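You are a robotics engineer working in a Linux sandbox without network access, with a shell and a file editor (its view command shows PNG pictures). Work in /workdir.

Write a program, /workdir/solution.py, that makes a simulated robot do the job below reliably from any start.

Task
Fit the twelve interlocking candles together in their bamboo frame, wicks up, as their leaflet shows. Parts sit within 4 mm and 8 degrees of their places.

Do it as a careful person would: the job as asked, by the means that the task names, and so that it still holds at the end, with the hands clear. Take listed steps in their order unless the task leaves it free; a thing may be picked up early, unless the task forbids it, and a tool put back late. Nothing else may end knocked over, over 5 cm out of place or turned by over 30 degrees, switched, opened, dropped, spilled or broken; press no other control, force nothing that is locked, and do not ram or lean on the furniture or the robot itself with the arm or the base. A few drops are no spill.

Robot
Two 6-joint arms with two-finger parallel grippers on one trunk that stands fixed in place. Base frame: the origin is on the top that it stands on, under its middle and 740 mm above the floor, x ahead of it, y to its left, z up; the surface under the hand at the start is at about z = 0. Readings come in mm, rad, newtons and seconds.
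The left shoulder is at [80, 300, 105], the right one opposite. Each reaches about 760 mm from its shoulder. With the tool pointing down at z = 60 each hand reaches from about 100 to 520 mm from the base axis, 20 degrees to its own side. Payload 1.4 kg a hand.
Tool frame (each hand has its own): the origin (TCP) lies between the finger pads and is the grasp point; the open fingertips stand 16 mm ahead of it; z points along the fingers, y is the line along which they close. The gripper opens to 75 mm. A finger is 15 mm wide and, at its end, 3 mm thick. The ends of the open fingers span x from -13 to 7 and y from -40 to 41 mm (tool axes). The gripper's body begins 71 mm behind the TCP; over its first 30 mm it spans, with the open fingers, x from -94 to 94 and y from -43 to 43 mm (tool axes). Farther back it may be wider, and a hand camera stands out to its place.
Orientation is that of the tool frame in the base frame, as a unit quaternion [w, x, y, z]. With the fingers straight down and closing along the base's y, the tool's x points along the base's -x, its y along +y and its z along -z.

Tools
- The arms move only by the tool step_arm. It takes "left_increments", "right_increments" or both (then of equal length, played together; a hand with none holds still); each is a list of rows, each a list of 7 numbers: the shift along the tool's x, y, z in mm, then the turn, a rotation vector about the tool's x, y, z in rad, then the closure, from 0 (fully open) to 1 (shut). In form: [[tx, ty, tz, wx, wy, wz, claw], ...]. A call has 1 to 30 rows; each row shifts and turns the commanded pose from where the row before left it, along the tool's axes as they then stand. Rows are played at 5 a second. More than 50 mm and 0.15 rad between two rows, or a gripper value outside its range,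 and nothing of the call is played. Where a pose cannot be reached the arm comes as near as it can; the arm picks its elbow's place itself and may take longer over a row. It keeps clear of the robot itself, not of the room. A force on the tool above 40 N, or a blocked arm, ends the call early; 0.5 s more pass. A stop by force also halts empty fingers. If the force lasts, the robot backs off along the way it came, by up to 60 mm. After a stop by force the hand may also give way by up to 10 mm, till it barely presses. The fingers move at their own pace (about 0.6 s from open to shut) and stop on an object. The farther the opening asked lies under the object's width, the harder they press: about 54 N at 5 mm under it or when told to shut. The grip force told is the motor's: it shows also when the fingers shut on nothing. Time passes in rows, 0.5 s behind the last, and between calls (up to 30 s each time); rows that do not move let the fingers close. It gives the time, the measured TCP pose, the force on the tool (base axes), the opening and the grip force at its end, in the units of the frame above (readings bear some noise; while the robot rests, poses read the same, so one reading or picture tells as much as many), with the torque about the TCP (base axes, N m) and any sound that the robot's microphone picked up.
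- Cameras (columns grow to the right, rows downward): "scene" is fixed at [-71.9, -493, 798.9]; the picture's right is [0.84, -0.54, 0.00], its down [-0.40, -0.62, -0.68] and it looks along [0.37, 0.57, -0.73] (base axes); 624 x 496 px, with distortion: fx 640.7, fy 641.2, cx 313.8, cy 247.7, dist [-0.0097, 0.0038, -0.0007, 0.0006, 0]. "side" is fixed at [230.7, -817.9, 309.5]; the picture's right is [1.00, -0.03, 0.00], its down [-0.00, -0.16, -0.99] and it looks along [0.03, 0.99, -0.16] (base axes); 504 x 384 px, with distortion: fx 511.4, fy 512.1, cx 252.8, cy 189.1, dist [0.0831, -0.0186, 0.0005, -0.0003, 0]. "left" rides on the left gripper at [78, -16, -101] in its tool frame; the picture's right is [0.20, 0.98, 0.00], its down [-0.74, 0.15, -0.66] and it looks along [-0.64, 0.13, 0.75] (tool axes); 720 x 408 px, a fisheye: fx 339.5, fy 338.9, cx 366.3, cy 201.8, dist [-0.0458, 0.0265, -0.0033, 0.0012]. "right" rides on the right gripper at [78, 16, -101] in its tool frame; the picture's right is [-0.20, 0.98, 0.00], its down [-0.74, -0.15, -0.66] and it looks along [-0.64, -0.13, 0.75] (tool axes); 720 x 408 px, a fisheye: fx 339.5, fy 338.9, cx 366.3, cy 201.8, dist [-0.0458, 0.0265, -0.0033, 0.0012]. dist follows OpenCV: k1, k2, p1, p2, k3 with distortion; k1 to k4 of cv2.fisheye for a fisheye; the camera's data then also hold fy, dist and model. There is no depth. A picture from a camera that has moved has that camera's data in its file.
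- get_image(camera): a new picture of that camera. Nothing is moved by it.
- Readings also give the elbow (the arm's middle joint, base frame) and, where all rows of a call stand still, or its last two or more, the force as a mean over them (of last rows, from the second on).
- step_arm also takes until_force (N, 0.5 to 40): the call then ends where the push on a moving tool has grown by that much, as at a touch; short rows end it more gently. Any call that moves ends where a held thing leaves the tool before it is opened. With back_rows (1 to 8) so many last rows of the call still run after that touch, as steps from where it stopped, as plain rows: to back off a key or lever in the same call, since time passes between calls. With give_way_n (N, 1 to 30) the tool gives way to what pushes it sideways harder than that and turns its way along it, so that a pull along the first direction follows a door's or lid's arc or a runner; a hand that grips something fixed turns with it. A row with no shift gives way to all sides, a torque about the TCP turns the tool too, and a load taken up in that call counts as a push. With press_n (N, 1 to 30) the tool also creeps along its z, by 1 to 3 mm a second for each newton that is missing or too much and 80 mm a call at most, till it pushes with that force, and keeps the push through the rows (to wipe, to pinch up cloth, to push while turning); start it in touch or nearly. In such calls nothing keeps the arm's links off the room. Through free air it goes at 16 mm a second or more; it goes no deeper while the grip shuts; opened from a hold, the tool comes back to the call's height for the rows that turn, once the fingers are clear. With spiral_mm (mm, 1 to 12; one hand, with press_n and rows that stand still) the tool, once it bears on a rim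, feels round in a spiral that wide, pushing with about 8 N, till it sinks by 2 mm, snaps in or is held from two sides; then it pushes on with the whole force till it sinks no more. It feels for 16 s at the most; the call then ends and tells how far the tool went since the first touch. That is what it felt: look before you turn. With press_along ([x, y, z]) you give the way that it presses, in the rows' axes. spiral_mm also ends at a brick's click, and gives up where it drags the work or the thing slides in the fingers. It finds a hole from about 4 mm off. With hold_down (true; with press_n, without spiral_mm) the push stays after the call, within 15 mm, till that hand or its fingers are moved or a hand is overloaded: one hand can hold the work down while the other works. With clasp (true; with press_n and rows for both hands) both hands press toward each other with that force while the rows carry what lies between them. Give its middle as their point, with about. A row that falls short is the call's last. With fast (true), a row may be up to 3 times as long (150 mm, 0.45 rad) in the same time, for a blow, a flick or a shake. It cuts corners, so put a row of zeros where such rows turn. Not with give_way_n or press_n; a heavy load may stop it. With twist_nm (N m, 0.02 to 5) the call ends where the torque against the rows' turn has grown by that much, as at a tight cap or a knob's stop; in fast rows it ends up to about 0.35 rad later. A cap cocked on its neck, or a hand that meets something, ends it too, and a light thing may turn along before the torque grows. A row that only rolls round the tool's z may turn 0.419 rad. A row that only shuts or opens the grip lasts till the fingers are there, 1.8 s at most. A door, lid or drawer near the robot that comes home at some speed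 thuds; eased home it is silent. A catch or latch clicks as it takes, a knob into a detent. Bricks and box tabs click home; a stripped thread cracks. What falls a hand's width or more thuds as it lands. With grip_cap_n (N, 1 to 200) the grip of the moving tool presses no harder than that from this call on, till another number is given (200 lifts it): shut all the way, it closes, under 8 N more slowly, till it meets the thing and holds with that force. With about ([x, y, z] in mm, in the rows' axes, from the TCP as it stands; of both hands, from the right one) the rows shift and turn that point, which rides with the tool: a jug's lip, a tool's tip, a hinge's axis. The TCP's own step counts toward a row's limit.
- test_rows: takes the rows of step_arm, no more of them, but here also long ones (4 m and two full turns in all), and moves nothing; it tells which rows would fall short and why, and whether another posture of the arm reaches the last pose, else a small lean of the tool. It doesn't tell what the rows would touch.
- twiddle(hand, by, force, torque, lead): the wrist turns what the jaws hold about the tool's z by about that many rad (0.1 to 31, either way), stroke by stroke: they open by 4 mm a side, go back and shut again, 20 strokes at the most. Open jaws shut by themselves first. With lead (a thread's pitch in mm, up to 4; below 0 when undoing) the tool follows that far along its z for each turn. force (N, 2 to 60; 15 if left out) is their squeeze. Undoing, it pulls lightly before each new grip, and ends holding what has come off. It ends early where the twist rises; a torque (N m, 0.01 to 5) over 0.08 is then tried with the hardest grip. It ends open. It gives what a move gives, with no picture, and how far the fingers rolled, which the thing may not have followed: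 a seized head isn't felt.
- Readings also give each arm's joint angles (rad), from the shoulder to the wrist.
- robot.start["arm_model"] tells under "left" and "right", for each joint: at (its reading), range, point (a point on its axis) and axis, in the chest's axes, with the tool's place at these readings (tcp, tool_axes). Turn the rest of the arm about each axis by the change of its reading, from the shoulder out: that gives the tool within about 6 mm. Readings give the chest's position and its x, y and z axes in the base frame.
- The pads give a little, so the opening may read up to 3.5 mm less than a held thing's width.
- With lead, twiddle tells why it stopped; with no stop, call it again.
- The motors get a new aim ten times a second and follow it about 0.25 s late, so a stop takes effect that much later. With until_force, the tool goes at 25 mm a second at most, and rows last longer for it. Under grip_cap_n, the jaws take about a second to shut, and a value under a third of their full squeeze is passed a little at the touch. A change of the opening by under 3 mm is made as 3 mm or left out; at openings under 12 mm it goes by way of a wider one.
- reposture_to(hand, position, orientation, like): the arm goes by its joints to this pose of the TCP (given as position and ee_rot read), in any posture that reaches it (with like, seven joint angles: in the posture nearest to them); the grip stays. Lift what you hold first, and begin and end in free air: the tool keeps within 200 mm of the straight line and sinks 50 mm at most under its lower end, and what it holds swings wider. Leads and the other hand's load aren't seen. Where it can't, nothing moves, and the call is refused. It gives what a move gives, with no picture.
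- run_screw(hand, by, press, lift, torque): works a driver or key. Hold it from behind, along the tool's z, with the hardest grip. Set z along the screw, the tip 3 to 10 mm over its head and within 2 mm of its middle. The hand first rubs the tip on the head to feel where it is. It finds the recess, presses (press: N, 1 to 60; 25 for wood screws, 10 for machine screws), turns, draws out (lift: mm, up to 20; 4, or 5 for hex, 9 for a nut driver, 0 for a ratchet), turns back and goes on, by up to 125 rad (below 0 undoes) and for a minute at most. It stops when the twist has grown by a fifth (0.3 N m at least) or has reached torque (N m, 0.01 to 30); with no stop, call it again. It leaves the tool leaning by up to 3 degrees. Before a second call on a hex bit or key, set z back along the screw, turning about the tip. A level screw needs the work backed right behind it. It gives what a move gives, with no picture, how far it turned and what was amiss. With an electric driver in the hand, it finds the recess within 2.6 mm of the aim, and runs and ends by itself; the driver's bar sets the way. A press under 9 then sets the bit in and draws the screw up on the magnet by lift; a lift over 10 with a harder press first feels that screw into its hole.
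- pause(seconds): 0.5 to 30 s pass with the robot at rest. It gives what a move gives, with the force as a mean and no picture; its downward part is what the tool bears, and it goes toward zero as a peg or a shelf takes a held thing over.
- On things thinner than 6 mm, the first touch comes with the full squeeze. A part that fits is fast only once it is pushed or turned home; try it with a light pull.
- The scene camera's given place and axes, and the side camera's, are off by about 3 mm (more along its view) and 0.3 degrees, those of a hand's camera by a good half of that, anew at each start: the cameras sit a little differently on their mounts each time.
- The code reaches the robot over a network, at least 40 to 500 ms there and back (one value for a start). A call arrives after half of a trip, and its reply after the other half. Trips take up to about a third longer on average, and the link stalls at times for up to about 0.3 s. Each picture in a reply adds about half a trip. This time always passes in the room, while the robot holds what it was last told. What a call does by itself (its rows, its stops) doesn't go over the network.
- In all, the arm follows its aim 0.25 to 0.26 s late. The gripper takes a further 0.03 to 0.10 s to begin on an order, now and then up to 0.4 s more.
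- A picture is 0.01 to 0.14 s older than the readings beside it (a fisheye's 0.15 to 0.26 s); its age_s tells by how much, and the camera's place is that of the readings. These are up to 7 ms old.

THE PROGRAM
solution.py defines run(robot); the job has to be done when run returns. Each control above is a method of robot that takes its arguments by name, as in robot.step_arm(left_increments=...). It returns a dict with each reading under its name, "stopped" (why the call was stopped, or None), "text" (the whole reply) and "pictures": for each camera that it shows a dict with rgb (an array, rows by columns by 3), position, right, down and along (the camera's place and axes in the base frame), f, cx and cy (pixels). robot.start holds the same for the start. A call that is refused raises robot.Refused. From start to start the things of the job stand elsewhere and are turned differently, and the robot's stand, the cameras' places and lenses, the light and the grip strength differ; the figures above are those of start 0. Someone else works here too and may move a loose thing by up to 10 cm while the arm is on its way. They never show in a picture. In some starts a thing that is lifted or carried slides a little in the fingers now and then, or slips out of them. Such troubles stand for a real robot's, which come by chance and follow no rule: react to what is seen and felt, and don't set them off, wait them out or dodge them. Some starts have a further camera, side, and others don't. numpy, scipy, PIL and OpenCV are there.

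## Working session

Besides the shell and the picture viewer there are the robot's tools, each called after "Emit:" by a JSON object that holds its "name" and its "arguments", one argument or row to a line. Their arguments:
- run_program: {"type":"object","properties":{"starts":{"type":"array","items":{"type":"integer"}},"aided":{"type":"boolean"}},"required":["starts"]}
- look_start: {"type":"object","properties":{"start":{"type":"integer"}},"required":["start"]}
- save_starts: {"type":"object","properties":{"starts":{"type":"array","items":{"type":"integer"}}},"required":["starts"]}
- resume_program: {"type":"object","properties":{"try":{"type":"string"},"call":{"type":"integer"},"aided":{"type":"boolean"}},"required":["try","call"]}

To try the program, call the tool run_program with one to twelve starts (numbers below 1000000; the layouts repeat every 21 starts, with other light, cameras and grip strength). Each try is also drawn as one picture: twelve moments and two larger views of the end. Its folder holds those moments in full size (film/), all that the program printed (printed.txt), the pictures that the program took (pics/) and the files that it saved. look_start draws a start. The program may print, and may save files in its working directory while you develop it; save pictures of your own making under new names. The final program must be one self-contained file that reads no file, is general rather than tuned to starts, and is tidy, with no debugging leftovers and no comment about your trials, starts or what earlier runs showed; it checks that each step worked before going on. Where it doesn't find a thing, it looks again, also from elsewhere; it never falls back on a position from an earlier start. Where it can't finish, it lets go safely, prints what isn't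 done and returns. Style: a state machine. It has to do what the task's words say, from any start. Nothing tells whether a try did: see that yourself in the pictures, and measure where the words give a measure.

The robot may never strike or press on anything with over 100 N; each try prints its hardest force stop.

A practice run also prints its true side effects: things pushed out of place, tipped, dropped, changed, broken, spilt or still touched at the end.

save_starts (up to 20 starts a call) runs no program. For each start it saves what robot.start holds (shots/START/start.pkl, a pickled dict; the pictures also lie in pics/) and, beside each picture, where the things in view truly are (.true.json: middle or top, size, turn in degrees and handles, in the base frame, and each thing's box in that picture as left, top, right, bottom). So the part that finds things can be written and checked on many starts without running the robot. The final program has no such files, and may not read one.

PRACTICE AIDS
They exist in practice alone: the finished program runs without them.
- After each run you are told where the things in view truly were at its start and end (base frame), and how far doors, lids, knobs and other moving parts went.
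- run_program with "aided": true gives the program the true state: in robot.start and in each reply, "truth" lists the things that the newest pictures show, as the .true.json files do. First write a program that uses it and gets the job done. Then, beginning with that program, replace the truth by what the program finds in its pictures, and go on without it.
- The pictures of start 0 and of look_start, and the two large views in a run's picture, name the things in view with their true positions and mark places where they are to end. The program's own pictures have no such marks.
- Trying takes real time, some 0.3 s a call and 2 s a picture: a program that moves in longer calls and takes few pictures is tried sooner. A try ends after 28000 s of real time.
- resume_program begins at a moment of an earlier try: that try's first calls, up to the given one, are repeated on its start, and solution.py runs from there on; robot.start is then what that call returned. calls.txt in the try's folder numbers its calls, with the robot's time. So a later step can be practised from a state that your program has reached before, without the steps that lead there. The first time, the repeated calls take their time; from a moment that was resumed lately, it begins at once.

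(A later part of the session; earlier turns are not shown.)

```bash
cd /workdir; cat src/a_head.py src/b_parts.py src/c_view.py
```

```text
"""Fits twelve interlocking candles into their bamboo frame, in the leaflet's order.

Lengths are in mm and angles in rad. A pose is a 4 x 4 matrix. The joints' readings are only
good to some degrees, so every fine move is steered by fitting the known outlines of the
frame and the candles to the pictures of the hand cameras.
"""
import collections
import contextlib
import copy
import functools
import itertools
import math

import cv2
import numpy as np
from scipy import ndimage
from scipy.linalg import block_diag

DEG = math.pi / 180
UP = np.array([0.0, 0.0, 1.0])


# ---------------------------------------------------------------- poses

def rotation(vector):
    return cv2.Rodrigues(np.asarray(vector, float))[0]


def rotation_vector(matrix):
    skew = np.array([matrix[2, 1] - matrix[1, 2], matrix[0, 2] - matrix[2, 0], matrix[1, 0] - matrix[0, 1]]) / 2
    sine, cosine = np.linalg.norm(skew), (np.trace(matrix) - 1) / 2
    if cosine < -0.99:
        return cv2.Rodrigues(np.ascontiguousarray(matrix))[0].ravel()
    return skew * (math.atan2(sine, cosine) / sine if sine > 1e-9 else 1.0)


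def pose(position=(0, 0, 0), axes=None):
    result = np.eye(4)
    result[:3, 3] = position
    if axes is not None:
        u, _, vt = np.linalg.svd(axes)
        result[:3, :3] = u @ vt
    return result


def turn(axis, angle):
    result = np.eye(4)
    result[:3, :3] = rotation(np.eye(3)["xyz".index(axis)] * angle)
    return result


def flat_pose(x, y, yaw, z=0.0):
    return pose((x, y, z)) @ turn("z", yaw)


def inverse(p):
    result = np.eye(4)
    result[:3, :3] = p[:3, :3].T
    result[:3, 3] = -p[:3, :3].T @ p[:3, 3]
    return result


def apply(p, points):
    return np.asarray(points, float) @ p[:3, :3].T + p[:3, 3]


def nudged(p, step):
    """The pose shifted by step[:3] and turned about its own origin by step[3:], both in base axes."""
    result = p.copy()
    result[:3, :3] = rotation(step[3:]) @ p[:3, :3]
    result[:3, 3] += step[:3]
    return result


def difference(to, start):
    """The step that nudges start onto to."""
    return np.r_[to[:3, 3] - start[:3, 3], rotation_vector(to[:3, :3] @ start[:3, :3].T)]


def raised(p, height):
    return pose((0, 0, height)) @ p


def yaw_of(p):
    return math.atan2(p[1, 0] - p[0, 1], p[0, 0] + p[1, 1])


def tilt_of(p):
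    return math.acos(np.clip(p[2, 2], -1, 1))


def unit(vectors):
    return vectors / (np.linalg.norm(vectors, axis=-1, keepdims=True) + 1e-12)


# ---------------------------------------------------------------- the parts

PITCH, HALF, HEIGHT = 36.0, 17.43, 33.6
# A knob and a socket: how far its centre is from the candle's, its radius, and half the width of its neck.
KNOB, SOCKET = (23.57, 4.32, 3.0), (12.42, 5.42, 4.1)
KNOB_RADIUS = KNOB[1]
FRAME_OUTER, FRAME_INNER, FRAME_HEIGHT, FRAME_FLOOR = (84.2, 66.3), (72.62, 54.56), 25.5, 14.0

# The leaflet's picture from above, row by row, which is also the order of its steps. The sides are
# right, up, left, down: a knob (+1), a socket (-1) or flat (0), and its place along x or y.
CANDLES = {
    "yellow": ((+1, -1.8), (0, 0.0), (0, 0.0), (+1, 0.0)),
    "white": ((+1, -1.8), (0, 0.0), (-1, -1.8), (-1, -1.8)),
    "grey": ((-1, 1.8), (0, 0.0), (-1, -1.8), (+1, 1.8)),
    "purple": ((0, 0.0), (0, 0.0), (+1, 1.8), (+1, 1.8)),
    "teal": ((-1, 0.0), (-1, 0.0), (0, 0.0), (-1, 1.8)),
    "pink": ((-1, 1.8), (+1, -1.8), (+1, 0.0), (+1, 1.8)),
    "green": ((+1, -1.8), (-1, 1.8), (+1, 1.8), (+1, -1.8)),
    "orange": ((0, 0.0), (-1, 1.8), (-1, -1.8), (-1, 0.0)),
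    "blue": ((+1, -1.8), (+1, 1.8), (0, 0.0), (0, 0.0)),
    "brown": ((-1, 1.8), (-1, 1.8), (-1, -1.8), (0, 0.0)),
    "red": ((+1, 0.0), (-1, -1.8), (+1, 1.8), (0, 0.0)),
    "black": ((0, 0.0), (+1, 0.0), (-1, 0.0), (0, 0.0)),
}
ORDER = list(CANDLES)


def slot(name):
    """A candle's place in the frame's own axes."""
    row, column = divmod(ORDER.index(name), 4)
    return pose(((column - 1.5) * PITCH, (1 - row) * PITCH, FRAME_FLOOR))


def misfit(first, second):
    """How far apart two poses of a candle put the corners of its foot, seen from above."""
    corners = [(x, y, 0.0) for x in (-HALF, HALF) for y in (-HALF, HALF)]
    return np.linalg.norm((apply(first, corners) - apply(second, corners))[:, :2], axis=1).max()


def about_middle(p, turned):
    """A candle's pose after it is turned about its middle, in its own axes."""
    return p @ pose(HEIGHT / 2 * UP) @ turned @ pose(-HEIGHT / 2 * UP)


# The turns that take a block onto itself, and turns that with these come within some degrees of every other.
BLOCK_TURNS = [face @ turn("z", quarter * math.pi / 2) for quarter in range(4) for face in
               [*(turn("x", side * math.pi / 2) for side in range(4)), turn("y", math.pi / 2), turn("y", -math.pi / 2)]]
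BLOCK_TUMBLES = [pose(axes=rotation(np.array([x, y, 0]) * DEG)) @ turn("z", spin * DEG)
                 for x in range(-44, 45, 11) for y in range(-44, 45, 11) if math.hypot(x, y) < 48
                 for spin in range(0, 90, 10)]


def line_points(a, b, spacing):
    """Points along a straight edge, kept off its ends, and the edge's direction at each."""
    a, b = np.array(a, float), np.array(b, float)
    length = np.linalg.norm(b - a)
    margin = min(0.9, length / 2) / length
    share = np.linspace(margin, 1 - margin, max(1, int(length / spacing)))
    return a + share[:, None] * (b - a), np.tile((b - a) / length, (len(share), 1))


class Shape:
    """A solid in its own axes: points on its edges, and a test of what lies inside it."""

    def __init__(self, edges):
        self.points, self.tangents = (np.vstack(part) for part in zip(*edges))
        self.top = self.points[self.points[:, 2] > self.points[:, 2].max() - 0.01]

    def edge_points(self, eye):
        return self.points, self.tangents

    def hides(self, eye, points):
        """Which points lie behind this solid, seen from the eye (all in its own axes)."""
        rays = eye - points
        length = np.linalg.norm(rays, axis=1)
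        rays = rays / length[:, None]
        with np.errstate(divide="ignore", invalid="ignore"):
            first, second = (self.box[0] - points) / rays, (self.box[1] - points) / rays
        enter = np.maximum(np.nanmax(np.minimum(first, second), axis=1), 0.0)
        leave = np.minimum(np.nanmin(np.maximum(first, second), axis=1), length)
        near = np.flatnonzero(leave > enter)
        hidden = np.zeros(len(points), bool)
        if len(near):
            along = enter[near, None] + (leave - enter)[near, None] * np.linspace(0, 1, self.probes)
            hidden[near] = (self.distance(points[near, None] + along[..., None] * rays[near, None]) < -0.15).any(axis=1)
        return hidden


class CandleShape(Shape):
    probes, radius = 24, 34.0

    def __init__(self, sides):
        self.sides, self.knobs = sides, []
        flat, outline = [], []
        for index, (kind, offset) in enumerate(sides):
            axes = rotation(UP * index * math.pi / 2)[:2, :2]
            along = offset if index in (0, 3) else -offset
            corners = [(HALF, -HALF), (HALF, HALF)]
            if kind:
                at, radius, neck = KNOB if kind > 0 else SOCKET
                span = math.pi - math.asin(neck / radius)
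                angle = np.linspace(-span, span, 19)
                arc = np.c_[at + kind * radius * np.cos(angle), along + radius * np.sin(angle)]
                flat.append((arc[1:-1] @ axes.T, np.c_[-kind * np.sin(angle), np.cos(angle)][1:-1] @ axes.T))
                corners[1:1] = [(HALF, along - neck), (HALF, along + neck)]
                outline.append(np.vstack([corners[:2], arc, corners[2:3]]) @ axes.T)
                if kind > 0:
                    self.knobs.append(axes @ (at, along))
            else:
                outline.append(np.array(corners[:1]) @ axes.T)
            flat += [line_points(axes @ a, axes @ b, 1.5) for a, b in zip(corners[::2], corners[1::2])]
        self.outline = np.vstack(outline)
        self.rim, self.rim_tangents = (np.vstack(part) for part in zip(*flat))
        edges = [(np.c_[self.rim, np.full(len(self.rim), z)], np.c_[self.rim_tangents, np.zeros(len(self.rim))])
                 for z in (HEIGHT, 0.0)]
        edges += [line_points((x, y, 0), (x, y, HEIGHT), 2.5) for x in (-HALF, HALF) for y in (-HALF, HALF)]
        super().__init__(edges)
        self.box = np.array([np.r_[self.outline.min(axis=0), 0.0], np.r_[self.outline.max(axis=0), HEIGHT]])
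        face = np.array([(x, y, HEIGHT) for x in (-14, -9, -4, 4, 9, 14) for y in (-14, -9, -4, 4, 9, 14)])
        sunk = UP * (HALF - HEIGHT / 2)
        self.swatches = np.vstack([apply(about_middle(np.eye(4), turned), face + sunk * (abs(turned[2, 2]) < 0.5))
                                   for turned in BLOCK_TURNS[:6]])
        self.swatch_normals = np.repeat([turned[:3, 2] for turned in BLOCK_TURNS[:6]], len(face), axis=0)
        inside = np.zeros((801, 801), np.uint8)
        cv2.fillPoly(inside, [np.round((self.outline + 40) * 160).astype(np.int32)], 1, shift=4)
        depths = ndimage.distance_transform_edt(1 - inside) - ndimage.distance_transform_edt(inside)
        self.field = np.float32(depths / 10 + 0.05)
        self.rests = [self.grounded(turned) for turned in (np.eye(4), turn("x", math.pi), *self.side_rests())]

    def side_rests(self):
        """The turns that lay the candle down on a side, or on a knob and a corner, with its wick toward +x."""
        hull = cv2.convexHull(np.float32(self.outline))[:, 0]
        for a, b in zip(hull, np.roll(hull, -1, axis=0)):
            if np.linalg.norm(b - a) > 8:
                x, y = a - (a @ unit(b - a)) * unit(b - a)
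                yield turn("y", math.pi / 2) @ turn("z", -math.atan2(y, x))

    def grounded(self, turned):
        """The pose, turned like this, in which the candle touches the table with its middle over the origin."""
        x, y, _ = apply(turned, HEIGHT / 2 * UP)
        return pose((-x, -y, -apply(turned, self.points)[:, 2].min())) @ turned

    def edge_points(self, eye):
        """The fixed edges, and the lines along which the eye's rays graze the knobs."""
        edges = [(self.points, self.tangents)]
        for centre in self.knobs:
            way = eye[:2] - centre
            if np.linalg.norm(way) > 2 * KNOB_RADIUS:
                for sign in (-1, 1):
                    angle = math.atan2(way[1], way[0]) + sign * math.acos(KNOB_RADIUS / np.linalg.norm(way))
                    out = np.array([math.cos(angle), math.sin(angle)])
                    if out @ unit(centre) > -0.55:
                        x, y = centre + KNOB_RADIUS * out
                        edges.append(line_points((x, y, 0), (x, y, HEIGHT), 2.5))
        return tuple(np.vstack(part) for part in zip(*edges))

    def distance(self, points):
        """Roughly how far the points lie outside the candle; below zero inside."""
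        flat = np.clip(points[..., :2], -40, 40)
        cell = np.round((flat + 40) * 10).astype(int)
        beside = self.field[cell[..., 1], cell[..., 0]] + np.linalg.norm(points[..., :2] - flat, axis=-1)
        return np.maximum(beside, np.abs(points[..., 2] - HEIGHT / 2) - HEIGHT / 2)


class FrameShape(Shape):
    probes, radius = 40, 109.0

    def __init__(self):
        edges = []
        for (x, y), low in ((FRAME_OUTER, 0.0), (FRAME_INNER, FRAME_FLOOR)):
            corners = [(x, -y), (x, y), (-x, y), (-x, -y)]
            for a, b in zip(corners, corners[1:] + corners[:1]):
                edges += [line_points((*a, z), (*b, z), 2.2) for z in (FRAME_HEIGHT, low)]
                edges.append(line_points((*a, low), (*a, FRAME_HEIGHT), 3.0))
        super().__init__(edges)
        self.box = np.array([(-FRAME_OUTER[0], -FRAME_OUTER[1], 0.0), (*FRAME_OUTER, FRAME_HEIGHT)])
        self.swatches = np.array([(x, y, FRAME_HEIGHT) for x in np.linspace(-78, 78, 12) for y in (-60, 60)])
        self.swatch_normals = np.tile(UP, (len(self.swatches), 1))

    def distance(self, points):
        flat, z = np.abs(points[..., :2]), points[..., 2]
        outside = np.maximum((flat - FRAME_OUTER).max(axis=-1), np.abs(z - FRAME_HEIGHT / 2) - FRAME_HEIGHT / 2)
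        return np.maximum(outside, np.minimum((FRAME_INNER - flat).min(axis=-1), z - FRAME_FLOOR))


# A finger's cross-sections in the tool's axes: z, the x of its back edge, and its thickness.
FINGER_FRONT, FINGER_TIP = 6.7, 15.6
FINGER = ((FINGER_TIP, -5.0, 2.7), (-11.5, -28.0, 7.5), (-32.0, -48.0, 16.0), (-52.7, -94.0, 24.7),
          (-70.0, -94.0, 24.7))


class FingersShape(Shape):
    """Both fingers at one opening, as far as their outline shows in the hand's own camera."""
    radius = 0.0

    def __init__(self, opening):
        edges = []
        for sign in (-1, 1):
            outer = [(FINGER_FRONT, sign * (opening / 2 + thickness), z) for z, _, thickness in FINGER[:4]]
            pad = [(x, sign * opening / 2, z) for z, x, _ in FINGER[:2]]
            lines = [*zip(outer, outer[1:]), pad, (pad[0], (FINGER_FRONT, *pad[0][1:]))]
            edges += [line_points(a, b, 1.5) for a, b in lines]
        super().__init__(edges)
        self.box = np.zeros((2, 3))


class RimsShape(Shape):
    """The upper rims of some upright candles, which show whatever stands round them."""
    radius = 0.0

    def __init__(self, candles):
        super().__init__([(apply(candle.pose, candle.shape.top), candle.shape.tangents[:len(candle.shape.top)])
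                          for candle in candles])
        self.box = np.zeros((2, 3))


class Body:
    """A part, and where it is believed to be in the base frame (None while it is not found).

    told_from is the distance from which it was last told from the other parts and from its other turns.
    A tumbled candle may lie in any way; the others stand upright."""

    def __init__(self, name, shape, where=None):
        self.name, self.shape, self.pose = name, shape, where
        self.told_from, self.tumbled = math.inf, False

    def at(self, where):
        return Body(self.name, self.shape, where)

    def middle(self):
        return apply(self.pose, (0, 0, self.shape.box[1, 2] / 2))

    def distance(self, points):
        return self.shape.distance(apply(inverse(self.pose), points))

    def hides(self, eye, points):
        """Which points lie behind this body, seen from the eye."""
        way, rays = self.middle() - eye, unit(points - eye)
        if not len(points) or np.linalg.norm(way - (rays @ way)[:, None] * rays, axis=1).min() > self.shape.radius:
            return np.zeros(len(points), bool)
        into = inverse(self.pose)
        return self.shape.hides(apply(into, eye), apply(into, points))


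# ---------------------------------------------------------------- pictures and edge fits

TINT_AXES = np.array([[1 / 3, 1, -0.5], [1 / 3, -1, -0.5], [1 / 3, 0, 1]], np.float32)
CELL = 4.0
TABLE_XS, TABLE_YS = np.arange(-60.0, 760, CELL), np.arange(-520.0, 600, CELL)


def level_grid(xs, ys, z):
    return np.stack(np.broadcast_arrays(np.asarray(xs, float)[:, None], np.asarray(ys, float), z), -1)


def sample(image, pixels):
    """The image's values at these pixels (an array of any shape by 2)."""
    flat = pixels.reshape(-1, 2).astype(np.float32)
    count = len(flat)
    flat = np.vstack([flat, np.zeros((-count % 512 or 512, 2), np.float32)]).reshape(-1, 512, 2)
    values = cv2.remap(image, flat, None, cv2.INTER_LINEAR, borderMode=cv2.BORDER_REPLICATE)
    return values.reshape(-1, *image.shape[2:])[:count].reshape(pixels.shape[:-1] + image.shape[2:])


class View:
    """One picture with its camera."""

    def __init__(self, picture):
        self.image = picture["rgb"].astype(np.float32)
        self.pose = pose(picture["position"], np.array([picture["right"], picture["down"], picture["along"]], float).T)
        self.focal = np.array([picture["f"], picture.get("fy", picture["f"])], float)
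        self.centre = np.array([picture["cx"], picture["cy"]], float)
        self.fisheye = picture.get("model") == "fisheye"
        self.dist = np.array(picture.get("dist", [0.0] * 5), float)
        self.plan_key = self.plan = None
        self.usable = np.zeros(self.image.shape[:2], np.uint8)
        self.usable[3:-3, 3:-3] = 1
        if self.fisheye:
            rows, columns = np.indices(self.usable.shape)
            self.usable[np.hypot(columns - self.centre[0], rows - self.centre[1]) > 1.02 * self.focal[0]] = 0

    @property
    def eye(self):
        return self.pose[:3, 3]

    def shrunk(self, scale):
        """The same view with the picture's size scaled down by this factor."""
        small, scale = copy.copy(self), min(scale, 1.0)
        vars(small).pop("response", None)
        small.image = cv2.resize(self.image, None, fx=scale, fy=scale, interpolation=cv2.INTER_AREA)
        small.usable = cv2.resize(self.usable, small.image.shape[1::-1], interpolation=cv2.INTER_NEAREST)
        small.focal, small.centre = self.focal * scale, (self.centre + 0.5) * scale - 0.5
        return small

    def pixels_of(self, local):
        """Pixels of points given in the camera's own axes."""
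        x, y, z = local[..., 0], local[..., 1], local[..., 2]
        k = self.dist
        if self.fisheye:
            radius = np.hypot(x, y) + 1e-9
            angle = np.minimum(np.arctan2(radius, z), 1.5)
            a2 = angle * angle
            gain = angle * (1 + a2 * (k[0] + a2 * (k[1] + a2 * (k[2] + a2 * k[3])))) / radius
            return np.stack([x * gain, y * gain], -1) * self.focal + self.centre
        z = np.maximum(z, 0.5 * np.hypot(x, y) + 1e-9)
        x, y = x / z, y / z
        r2 = x * x + y * y
        gain = 1 + r2 * (k[0] + r2 * (k[1] + r2 * k[4]))
        return np.stack([x * gain + 2 * k[2] * x * y + k[3] * (r2 + 2 * x * x),
                         y * gain + 2 * k[3] * x * y + k[2] * (r2 + 2 * y * y)], -1) * self.focal + self.centre

    def project(self, points):
        return self.pixels_of((points - self.eye) @ self.pose[:3, :3])

    def rays(self, pixels):
        matrix = np.array([[self.focal[0], 0, self.centre[0]], [0, self.focal[1], self.centre[1]], [0, 0, 1]])
        undistort = cv2.fisheye.undistortPoints if self.fisheye else cv2.undistortPoints
        flat = undistort(np.asarray(pixels, float).reshape(-1, 1, 2), matrix, self.dist).reshape(-1, 2)
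        return unit(np.c_[flat, np.ones(len(flat))] @ self.pose[:3, :3].T)

    def on_level(self, pixels, z):
        """Where the pixels' rays meet the level plane at this height."""
        rays = self.rays(pixels)
        return self.eye + rays * ((z - self.eye[2]) / np.minimum(rays[:, 2:], -1e-3))

    def mask_gripper(self, opening):
        """Leaves out what the hand's own gripper covers. The camera's pose has to be in the tool's axes."""
        pieces = [[(x, y, z) for x in np.linspace(-94, FINGER_FRONT, 5)
                   for y in np.linspace(-1, 1, 9) * (opening / 2 + 25) for z in (-66, -90)]]
        for sign in (-1, 1):
            rings = [[(x, sign * (opening / 2 + y), z) for x in (back, FINGER_FRONT) for y in (0, thickness)]
                     for z, back, thickness in FINGER]
            pieces += [a + b for a, b in zip(rings, rings[1:])]
        covered = np.zeros_like(self.usable)
        for piece in pieces:
            cv2.fillConvexPoly(covered, cv2.convexHull(self.project(np.array(piece)).astype(np.int32)), 1)
        self.usable[cv2.dilate(covered, np.ones((9, 9), np.uint8)) > 0] = 0

    def shows(self, pixels):
        """Which pixels lie in the picture, clear of the camera's own gripper."""
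        column = np.clip(np.round(pixels[..., 0]), 0, self.usable.shape[1] - 1).astype(int)
        row = np.clip(np.round(pixels[..., 1]), 0, self.usable.shape[0] - 1).astype(int)
        return self.usable[row, column] > 0

    def tint(self):
        """Each pixel's colour against the table's: brightness, red over green, blue over both (all as logarithms)."""
        tint = np.log(cv2.GaussianBlur(self.image, (0, 0), 1.2) + 10) @ TINT_AXES
        pixels = self.project(level_grid(np.arange(80, 500, 6), np.arange(-120, 420, 6), 0.0))
        seen = sample(tint, pixels)[self.shows(pixels)]
        table = np.array([5.0, -0.07, -0.14], np.float32)
        for width in (0.1, 0.07, 0.05, 0.04, 0.04):
            weight = np.exp(-0.5 * (((seen - table) / (0.45, width, 1.5 * width)) ** 2).sum(axis=1))
            table = (weight @ seen + table) / (weight.sum() + 1)
        return tint - table.astype(np.float32)

    def from_above(self, level):
        """The tints over the table's cells at this height, and which of the cells show well."""
        key = (level, self.pose.tobytes())
        if self.plan_key != key:
            pixels = self.project(level_grid(TABLE_XS, TABLE_YS, level))
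            near = np.hypot(TABLE_XS[:, None] - self.eye[0], TABLE_YS - self.eye[1]) < 60 + 1.5 * self.eye[2]
            self.plan_key, self.plan = key, (sample(self.tint, pixels), self.shows(pixels) & near)
        return self.plan

    def response(self):
        """For each of eight directions, how well each pixel passes for an edge across it: about -0.3 to 0.7."""
        soft = cv2.GaussianBlur(self.image, (0, 0), 1.3)
        across, down = cv2.Sobel(soft, -1, 1, 0) / 8, cv2.Sobel(soft, -1, 0, 1) / 8
        xx, xy, yy = (np.einsum("rck,rck->rc", a, b) for a, b in ((across, across), (across, down), (down, down)))
        maps = []
        for angle in np.arange(8) * math.pi / 8:
            c, s = math.cos(angle), math.sin(angle)
            power = np.maximum(c * c * xx + 2 * c * s * xy + s * s * yy, 0)
            size = np.sqrt(power)
            maps.append((size / (size + 5) * (power / (xx + yy + 1e-6)) ** 2 - 0.25) * self.usable)
        return np.array(maps, np.float16)


def visible_edges(view, body, others):
    """The body's edge points (own axes) that the view shows, with their tangents."""
    points, tangents = body.shape.edge_points(apply(inverse(body.pose), view.eye))
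    world = apply(body.pose, points)
    ahead = unit(world - view.eye)
    crosswise = np.linalg.norm(np.cross(ahead, tangents @ body.pose[:3, :3].T), axis=1) > 0.25
    keep = view.shows(view.project(world)) & crosswise
    for other in [body] + [b for b in others if b is not body]:
        keep[keep] = ~other.hides(view.eye, world[keep])
    return points[keep], tangents[keep]


def image_edges(view, body, points, tangents):
    """Pixels of edge points, the edge's normal there, and how far a shift of the point moves it along that normal."""
    world = apply(body.pose, points)
    pixels = view.project(world)
    slopes = (view.project(world[:, None] + 0.05 * np.eye(3)) - pixels[:, None]) / 0.05
    along = unit(np.einsum("nk,nkd->nd", tangents @ body.pose[:3, :3].T, slopes))
    normals = np.c_[along[:, 1], -along[:, 0]]
    return world, pixels, normals, np.einsum("nkd,nd->nk", slopes, normals)


def find_edges(view, pixels, normals, reach):
    """Looks along each normal for the likeliest colour step. Gives its offset in pixels and its strength, 0 to 1."""
    steps = np.arange(-reach - 3, reach + 3.01, 0.5)
    sideways = np.c_[-normals[:, 1], normals[:, 0]]
    line = pixels[:, None] + steps[:, None] * normals[:, None]
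    profile = sum(sample(view.image, line + shift * sideways[:, None]) for shift in (-1.0, 0.0, 1.0)) / 3
    slope = np.linalg.norm(ndimage.gaussian_filter1d(profile, 1.3, axis=1, order=1), axis=2) * 2
    before, middle, after = slope[:, :-2], slope[:, 1:-1], slope[:, 2:]
    offsets = steps[1:-1] + 0.25 * (before - after) / np.minimum(before - 2 * middle + after, -1e-6)
    strength = middle ** 2 / (middle ** 2 + 6.0 ** 2)
    peak = (middle >= before) & (middle > after) & (np.abs(offsets) <= reach)
    nearness = np.exp(-0.5 * np.minimum((offsets / (0.6 * reach)) ** 2, 50))
    merit = np.where(peak, strength * middle ** 0.25 * nearness, 0.0)
    best = merit.argmax(axis=1)[:, None]
    pick = lambda values: np.take_along_axis(values, best, axis=1)[:, 0]
    found = pick(merit) > 0
    return np.where(found, pick(offsets), 0.0), np.where(found, pick(strength), 0.0)


def spread(shift, tilt, yaw=None, rise=None):
    """The covariance of a pose that may be off by so much: along x, y, z and about x, y, z."""
    return np.diag([shift, shift, shift if rise is None else rise, tilt, tilt, tilt if yaw is None else yaw]) ** 2


def standing(shift, yaw):
    return spread(shift, 0.0, yaw, 0.0)


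FIXED = np.zeros((6, 6))
FINE, MIDDLING, WIDE = (3, 2, 2, 1.5, 1.5), (5, 4, 3, 2, 1.5), (12, 12, 8, 8, 6, 4, 3, 2, 1.5, 1.5)


class Fit:
    """Moves bodies and the camera until the bodies' edges lie on the picture's.

    The priors are the poses expected of the bodies and, last, of the camera, and the covariance is theirs.
    Afterwards support[name] is the share of a body's visible edge points that lie on an edge and count[name]
    their number; pull and stiffness tell what the picture adds to the priors.
    """

    def __init__(self, view, bodies, covariance, priors=None, others=(), reaches=FINE):
        self.view, self.bodies = view, bodies
        movers = bodies + [view]
        priors = priors or [mover.pose for mover in movers]
        identity = np.eye(len(covariance))
        for index, reach in enumerate(reaches):
            if index in (0, len(reaches) - 2):
                edges = [visible_edges(view, body, bodies + list(others)) for body in bodies]
            jacobian, offsets, strength, owner = self.measure(edges, reach)
            to_priors = np.concatenate([difference(prior, mover.pose) for prior, mover in zip(priors, movers)])
            misfit = offsets
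            for cut in (1.5 * reach, reach, 0.6 * reach):
                weighted = jacobian.T * (strength * np.maximum(1 - (misfit / cut) ** 2, 0) ** 2 / (0.4 * reach) ** 2)
                normal = weighted @ jacobian
                step = np.linalg.solve(identity + covariance @ normal, to_priors + covariance @ (weighted @ offsets))
                misfit = offsets - jacobian @ step
            for mover, part in zip(movers, step.reshape(-1, 6)):
                mover.pose = nudged(mover.pose, part)
        self.pull = weighted @ misfit
        self.stiffness = np.linalg.solve(identity + normal @ covariance, normal)
        on_edge = (np.abs(misfit) < 0.7) * np.minimum(2 * strength, 1)
        self.count = {body.name: int((owner == i).sum()) for i, body in enumerate(bodies)}
        self.support = {body.name: float(on_edge[owner == i].sum() / max(self.count[body.name], 1))
                        for i, body in enumerate(bodies)}

    def measure(self, edges, reach):
        view, parts = self.view, []
        for index, (body, (points, tangents)) in enumerate(zip(self.bodies, edges)):
            world, pixels, normals, slopes = image_edges(view, body, points, tangents)
            jacobian = np.zeros((len(points), 6 * len(self.bodies) + 6))
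            jacobian[:, 6 * index:6 * index + 6] = np.c_[slopes, np.cross(world - body.pose[:3, 3], slopes)]
            jacobian[:, -6:] = -np.c_[slopes, np.cross(world - view.eye, slopes)]
            parts.append((jacobian, pixels, normals, np.full(len(points), index)))
        jacobian, pixels, normals, owner = (np.concatenate(part) for part in zip(*parts))
        if not len(owner):
            return jacobian, np.zeros(0), np.zeros(0), owner
        return (jacobian, *find_edges(view, pixels, normals, reach), owner)
```

```bash
cd /workdir; cat src/d_arm.py
```

```text
# ---------------------------------------------------------------- the arms

JOINTS = [0, 1, 3, 4, 5, 6]
UPRIGHT = np.array([0.0, 0.4, 1.3, math.pi - 1.7, math.pi / 2, 0.0])
TOOL_DOWN = turn("y", math.pi)
FULL_OPENING = 75.0


def hinge(point, axis, angle):
    result = np.eye(4)
    i, j = (axis + 1) % 3, (axis + 2) % 3
    result[i, i] = result[j, j] = math.cos(angle)
    result[j, i] = math.sin(angle)
    result[i, j] = -result[j, i]
    result[:3, 3] = point - result[:3, :3] @ point
    return result


def ball_chain(a, b, count, radius):
    return np.c_[np.linspace(a, b, count), np.full(count, radius)]


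def moved_balls(p, balls):
    return np.c_[apply(p, balls[:, :3]), balls[:, 3]]


@functools.lru_cache(maxsize=None)
def hand_balls(side, opening):
    """Balls (x, y, z, radius) that cover the hand, in the tool's axes."""
    camera = -17 if side == "left" else 17
    chains = [ball_chain((-44, 0, -190), (-44, 0, -110), 4, 36),
              ball_chain((0, camera / 3, -118), (60, camera, -115), 4, 10),
              [(86, camera, -111, 20)], *(ball_chain((-78, y, -86), (-10, y, -86), 3, 20) for y in (-30, 0, 30))]
    for z in (*np.linspace(FINGER_TIP, -11.5, 10), -22, -32, -42, -52.7, -70):
        back, thickness = (np.interp(-z, -np.array(FINGER)[:, 0], np.array(FINGER)[:, i]) for i in (1, 2))
        for y in (opening / 2, opening / 2 + thickness):
            chains += [ball_chain((back, sign * y, z), (FINGER_FRONT, sign * y, z), 2 + int(-back / 30), 0)
                       for sign in (-1, 1)]
    return np.vstack(chains)


class Linkage:
    """An arm's ideal geometry, told from the posture UPRIGHT, in which the tool points straight down."""
    AXES = (2, 1, 1, 1, 0, 2)

    def __init__(self, start, side):
        model = start["arm_model"][side]
        moved = pose(start["chest position"], np.array(start["chest axes"], float).T)
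        self.limits = np.array(model["range"], float)[JOINTS]
        points, self.signs = [], np.zeros(6)
        for i, joint in enumerate(JOINTS):
            point, axis = np.array(model["point"][joint], float), unit(np.array(model["axis"][joint], float))
            points.append(apply(moved, point))
            self.signs[i] = np.sign((moved[:3, :3] @ axis)[self.AXES[i]])
            moved = moved @ pose(point, rotation(axis * (UPRIGHT[i] - model["at"][joint]))) @ pose(-point)
        self.points = np.array(points)
        self.points[:, 1] = self.points[0, 1]
        self.points[4:] = (self.points[5, 0], self.points[0, 1], self.points[4, 2])
        self.tool = pose(apply(moved, model["tcp"])) @ TOOL_DOWN
        self.base = self.points[0]
        shoulder, elbow, pitch, wrist = self.points[1:5]
        self.balls = [(1, ball_chain(shoulder, elbow, 7, 42)), (2, ball_chain(elbow + (10, 0, 60), pitch, 7, 40)),
                      (3, ball_chain(wrist + (45, 0, 0), wrist + (78, 0, 0), 2, 42))]

    def links(self, angles):
        """How each link has moved from where it is in the posture UPRIGHT."""
        result, moved = [], np.eye(4)
        for point, axis, angle in zip(self.points, self.AXES, self.signs * (angles - UPRIGHT)):
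            moved = moved @ hinge(point, axis, angle)
            result.append(moved)
        return result

    def clipped(self, angles):
        return np.clip(angles, self.limits[:, 0] + 0.004, self.limits[:, 1] - 0.004)

    def forward(self, angles):
        return self.links(angles)[-1] @ self.tool

    def solve(self, tool):
        """The joint angles for a pose of the tool, whatever the joints' limits; None if it is too far."""
        moved = tool @ inverse(self.tool)
        shoulder, elbow, pitch, wrist = self.points[1:5]
        way = apply(moved, wrist) - self.base
        swing = math.atan2(way[1], way[0])
        moved = hinge(self.base, 2, -swing) @ moved
        lean, side = math.atan2(moved[0, 2], moved[2, 2]), -math.asin(np.clip(moved[1, 2], -1, 1))
        roll = math.atan2(moved[1, 0], moved[1, 1])
        plane = lambda vector: complex(vector[2], vector[0])
        upper, fore = plane(elbow - shoulder), plane(pitch - elbow)
        span = plane(apply(moved, wrist) - shoulder) - plane(wrist - pitch) * np.exp(1j * lean)
        cosine = (abs(span) ** 2 - abs(upper) ** 2 - abs(fore) ** 2) / (2 * abs(upper) * abs(fore))
        if abs(cosine) > 1:
            return None
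        bend = math.acos(cosine) - np.angle(fore / upper)
        lift = np.angle(span / (upper + fore * np.exp(1j * bend)))
        return UPRIGHT + self.signs * np.array([swing, lift, bend, lean - lift - bend, side, roll])

    def twists(self, angles, point):
        """How a pose at this point is nudged by a turn of each joint (6 by 6)."""
        columns = []
        for moved, origin, axis, sign in zip(self.links(angles), self.points, self.AXES, self.signs):
            direction = moved[:3, axis] * sign
            columns.append(np.r_[np.cross(direction, point - apply(moved, origin)), direction])
        return np.array(columns).T


class Stopped(Exception):
    """A move ended early."""


class Arm:
    """One arm, driven by its true joint angles as far as they are known.

    errors holds what the readings miss: six joint offsets, and the shift and the tilt of the arm's foot.
    play is what the last picture showed beyond that. lens is the camera's pose in the tool's axes.
    """
    ERROR_SPREAD = np.r_[np.array([1.2, 1.5, 1.5, 3.0, 3.0, 2.0]) * DEG, 10.0, 10.0, 3.0, 1.0 * DEG, 1.0 * DEG]
    PLAY_SPREAD = np.array([0.2, 0.15, 0.15, 0.2, 0.3, 0.3]) * DEG
    RUN_UP = np.array([0.014, 0.014, 0.024, -0.024, 0.024, 0.03])

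    def __init__(self, robot, side):
        self.robot, self.side = robot, side
        self.linkage = Linkage(robot.start, side)
        self.errors, self.play = np.zeros(len(self.ERROR_SPREAD)), np.zeros(6)
        self.read(robot.start)
        self.command, self.closure = self.measured.copy(), 1 - self.width / FULL_OPENING
        self.lens, self.lag, self.lag_doubt = None, np.zeros(6), 3.0

    def read(self, reply):
        w, *vector = unit(np.array(reply[self.side + "_ee_rot"], float))
        size = np.linalg.norm(vector)
        self.reading = pose(reply[self.side + "_position"], rotation(np.array(vector) / size * 2 * math.atan2(size, w)))
        self.measured = self.linkage.solve(self.reading)
        self.width = float(reply[self.side + "_width"])

    def foot(self):
        """Takes the ideal arm to where it truly stands."""
        base = self.linkage.base
        return pose(base + self.errors[6:9], rotation(np.r_[self.errors[9:11], 0.0])) @ pose(-base)

    def foot_place(self):
        return self.linkage.base[:2] + self.errors[6:8]

    def angles(self):
        return self.measured + self.errors[:6] + self.play

    def tool(self, angles=None):
        return self.foot() @ self.linkage.forward(self.angles() if angles is None else angles)

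    def error_slopes(self, angles):
        """How the camera's pose is nudged by each of the errors."""
        eye = (self.tool(angles) @ self.lens)[:3, 3]
        tilts = [np.r_[np.cross(axis, eye - self.linkage.base), axis] for axis in np.eye(3)[:2]]
        return np.c_[self.linkage.twists(angles, apply(inverse(self.foot()), eye)), np.eye(6)[:, :3], np.array(tilts).T]

    def view_of(self, picture):
        view = View(picture)
        view.pose = self.lens
        view.mask_gripper(self.width)
        view.pose = self.tool() @ self.lens
        return view

    def balls(self, angles, opening):
        """Balls that cover the arm and its hand."""
        links = self.linkage.links(angles)
        parts = [moved_balls(links[link], balls) for link, balls in self.linkage.balls]
        parts.append(moved_balls(links[-1] @ self.linkage.tool, hand_balls(self.side, round(opening))))
        return moved_balls(self.foot(), np.vstack(parts))

    def calibrate(self, picture):
        """Finds the camera's place on the hand from the open fingers in its picture, or else keeps the given one."""
        view = View(picture)
        view.pose = self.lens = inverse(self.reading) @ view.pose
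        fingers = Body("fingers", FingersShape(self.width), np.eye(4))
        if Fit(view, [fingers], block_diag(FIXED, spread(2.0, 0.0)), reaches=WIDE).support["fingers"] > 0.5:
            self.lens = view.pose

    def slack(self, angles):
        """How far the joint that is nearest to its end still is from it."""
        read = angles - self.errors[:6]
        return min((read - self.linkage.limits[:, 0]).min(), (self.linkage.limits[:, 1] - read).min())

    def crowds_foot(self, tool, opening):
        """Whether the robot, which goes by its readings, may find the hand too near to this arm's foot."""
        read = self.linkage.forward(self.solve(tool) - self.errors[:6])
        balls = moved_balls(read, hand_balls(self.side, round(opening)))
        low = balls[balls[:, 2] - balls[:, 3] < 65]
        return bool((np.linalg.norm(low[:, :2] - self.linkage.base[:2], axis=1) - low[:, 3] < 88).any())

    def solve(self, tool, margin=0.03):
        """True joint angles for a pose of the tool, or None if the joints don't allow it."""
        angles = self.linkage.solve(inverse(self.foot()) @ tool)
        return angles if angles is not None and self.slack(angles) >= margin else None

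    def solve_leaning(self, tool, margin=0.03):
        """Like solve, but leans the tool outward as far as the wrist needs it."""
        way = tool[:3, 3] - self.linkage.base
        axis = unit(np.array([way[1], -way[0], 0.0]))
        for lean in np.arange(0, 46, 1.5) * DEG:
            angles = self.solve(nudged(tool, np.r_[0, 0, 0, axis * lean]), margin)
            if angles is not None:
                return angles
        return None

    def reach(self, tool, margin=0.01):
        """Like solve_leaning, but raises Stopped if the pose is out of reach."""
        angles = self.solve_leaning(tool, margin)
        if angles is None:
            raise Stopped("out of reach")
        return angles

    def play_rows(self, commands, opening=None):
        """Plays one row for each set of commanded joint angles; raises Stopped if that ends early."""
        if opening is not None:
            self.closure = float(np.clip(1 - opening / FULL_OPENING, 0, 1))
        for first in range(0, len(commands), 30):
            rows, before = [], self.linkage.forward(self.command)
            for self.command in commands[first:first + 30]:
                after = self.linkage.forward(self.command)
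                step = inverse(before) @ after
                rows.append([*map(float, step[:3, 3]), *map(float, rotation_vector(step[:3, :3])), self.closure])
                before = after
            try:
                reply = self.robot.step_arm(**{self.side + "_increments": rows})
                self.read(reply)
                trouble = reply["stopped"] or next((key for key in reply if "out of reach" in key), None)
            except self.robot.Refused as refusal:
                trouble = f"refused: {refusal}"
            if trouble:
                self.command = self.measured.copy()
                raise Stopped(trouble)

    def rows_through(self, commands, pace):
        """Cuts the way through these commanded joint angles into rows of at most pace mm."""
        rows, before = [], self.command
        for after in commands:
            after, count = self.linkage.clipped(after), 1
            while True:
                part = np.linspace(before, after, count + 1)
                poses = [self.linkage.forward(angles) for angles in part]
                steps = np.array([difference(b, a) for a, b in zip(poses, poses[1:])])
                excess = max(np.linalg.norm(steps[:, :3], axis=1).max() / pace,
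                             np.linalg.norm(steps[:, 3:], axis=1).max() / 0.14)
                if excess <= 1:
                    break
                count = max(count + 1, int(count * excess))
            rows += list(part[1:])
            before = after
        return rows

    def command_for(self, angles):
        """The joint angles to command for the arm to come to these true ones."""
        read = angles - self.errors[:6] - self.play
        command = self.linkage.solve(nudged(self.linkage.forward(read), self.lag))
        return read if command is None else command

    def move(self, way, opening=None):
        """Goes through these true joint angles."""
        self.play_rows(self.rows_through([self.command_for(angles) for angles in way], 45.0), opening)

    def settle(self, way, opening=None):
        """Goes through these true joint angles and comes to rest at the last, as exactly as the arm can.

        Friction makes the joints trail. On average they trail by the same if they arrive from the same side, here
        the one from which they go on when the tool then sinks. Each arrival tells more about that lag."""
        aim, before = self.command_for(way[-1]), self.measured
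        rows = self.rows_through([self.command_for(angles) for angles in way[:-1]] + [aim - self.RUN_UP], 45.0)
        self.play_rows(rows + [self.linkage.clipped(aim - share * self.RUN_UP) for share in (1, 0.6, 0.3, 0)], opening)
        self.lag_doubt += 0.1 + min(4 * np.abs(self.measured - before).max(), 3.0)
        gain = self.lag_doubt / (self.lag_doubt + 1)
        self.lag = self.lag + gain * (difference(self.linkage.forward(self.command), self.reading) - self.lag)
        self.lag_doubt *= 1 - gain

    def follow(self, tools):
        """Takes the tool through these poses."""
        self.play_rows(self.rows_through([self.command_for(self.reach(tool)) for tool in tools], 40.0))

    def glide(self, tool, heights):
        """Takes the tool straight through these heights over a pose. Gives how far above the last it ends."""
        self.follow([raised(tool, height) for height in heights])
        return self.tool()[2, 3] - tool[2, 3] - heights[-1]

    def set_opening(self, opening):
        self.play_rows([self.command], opening)
```

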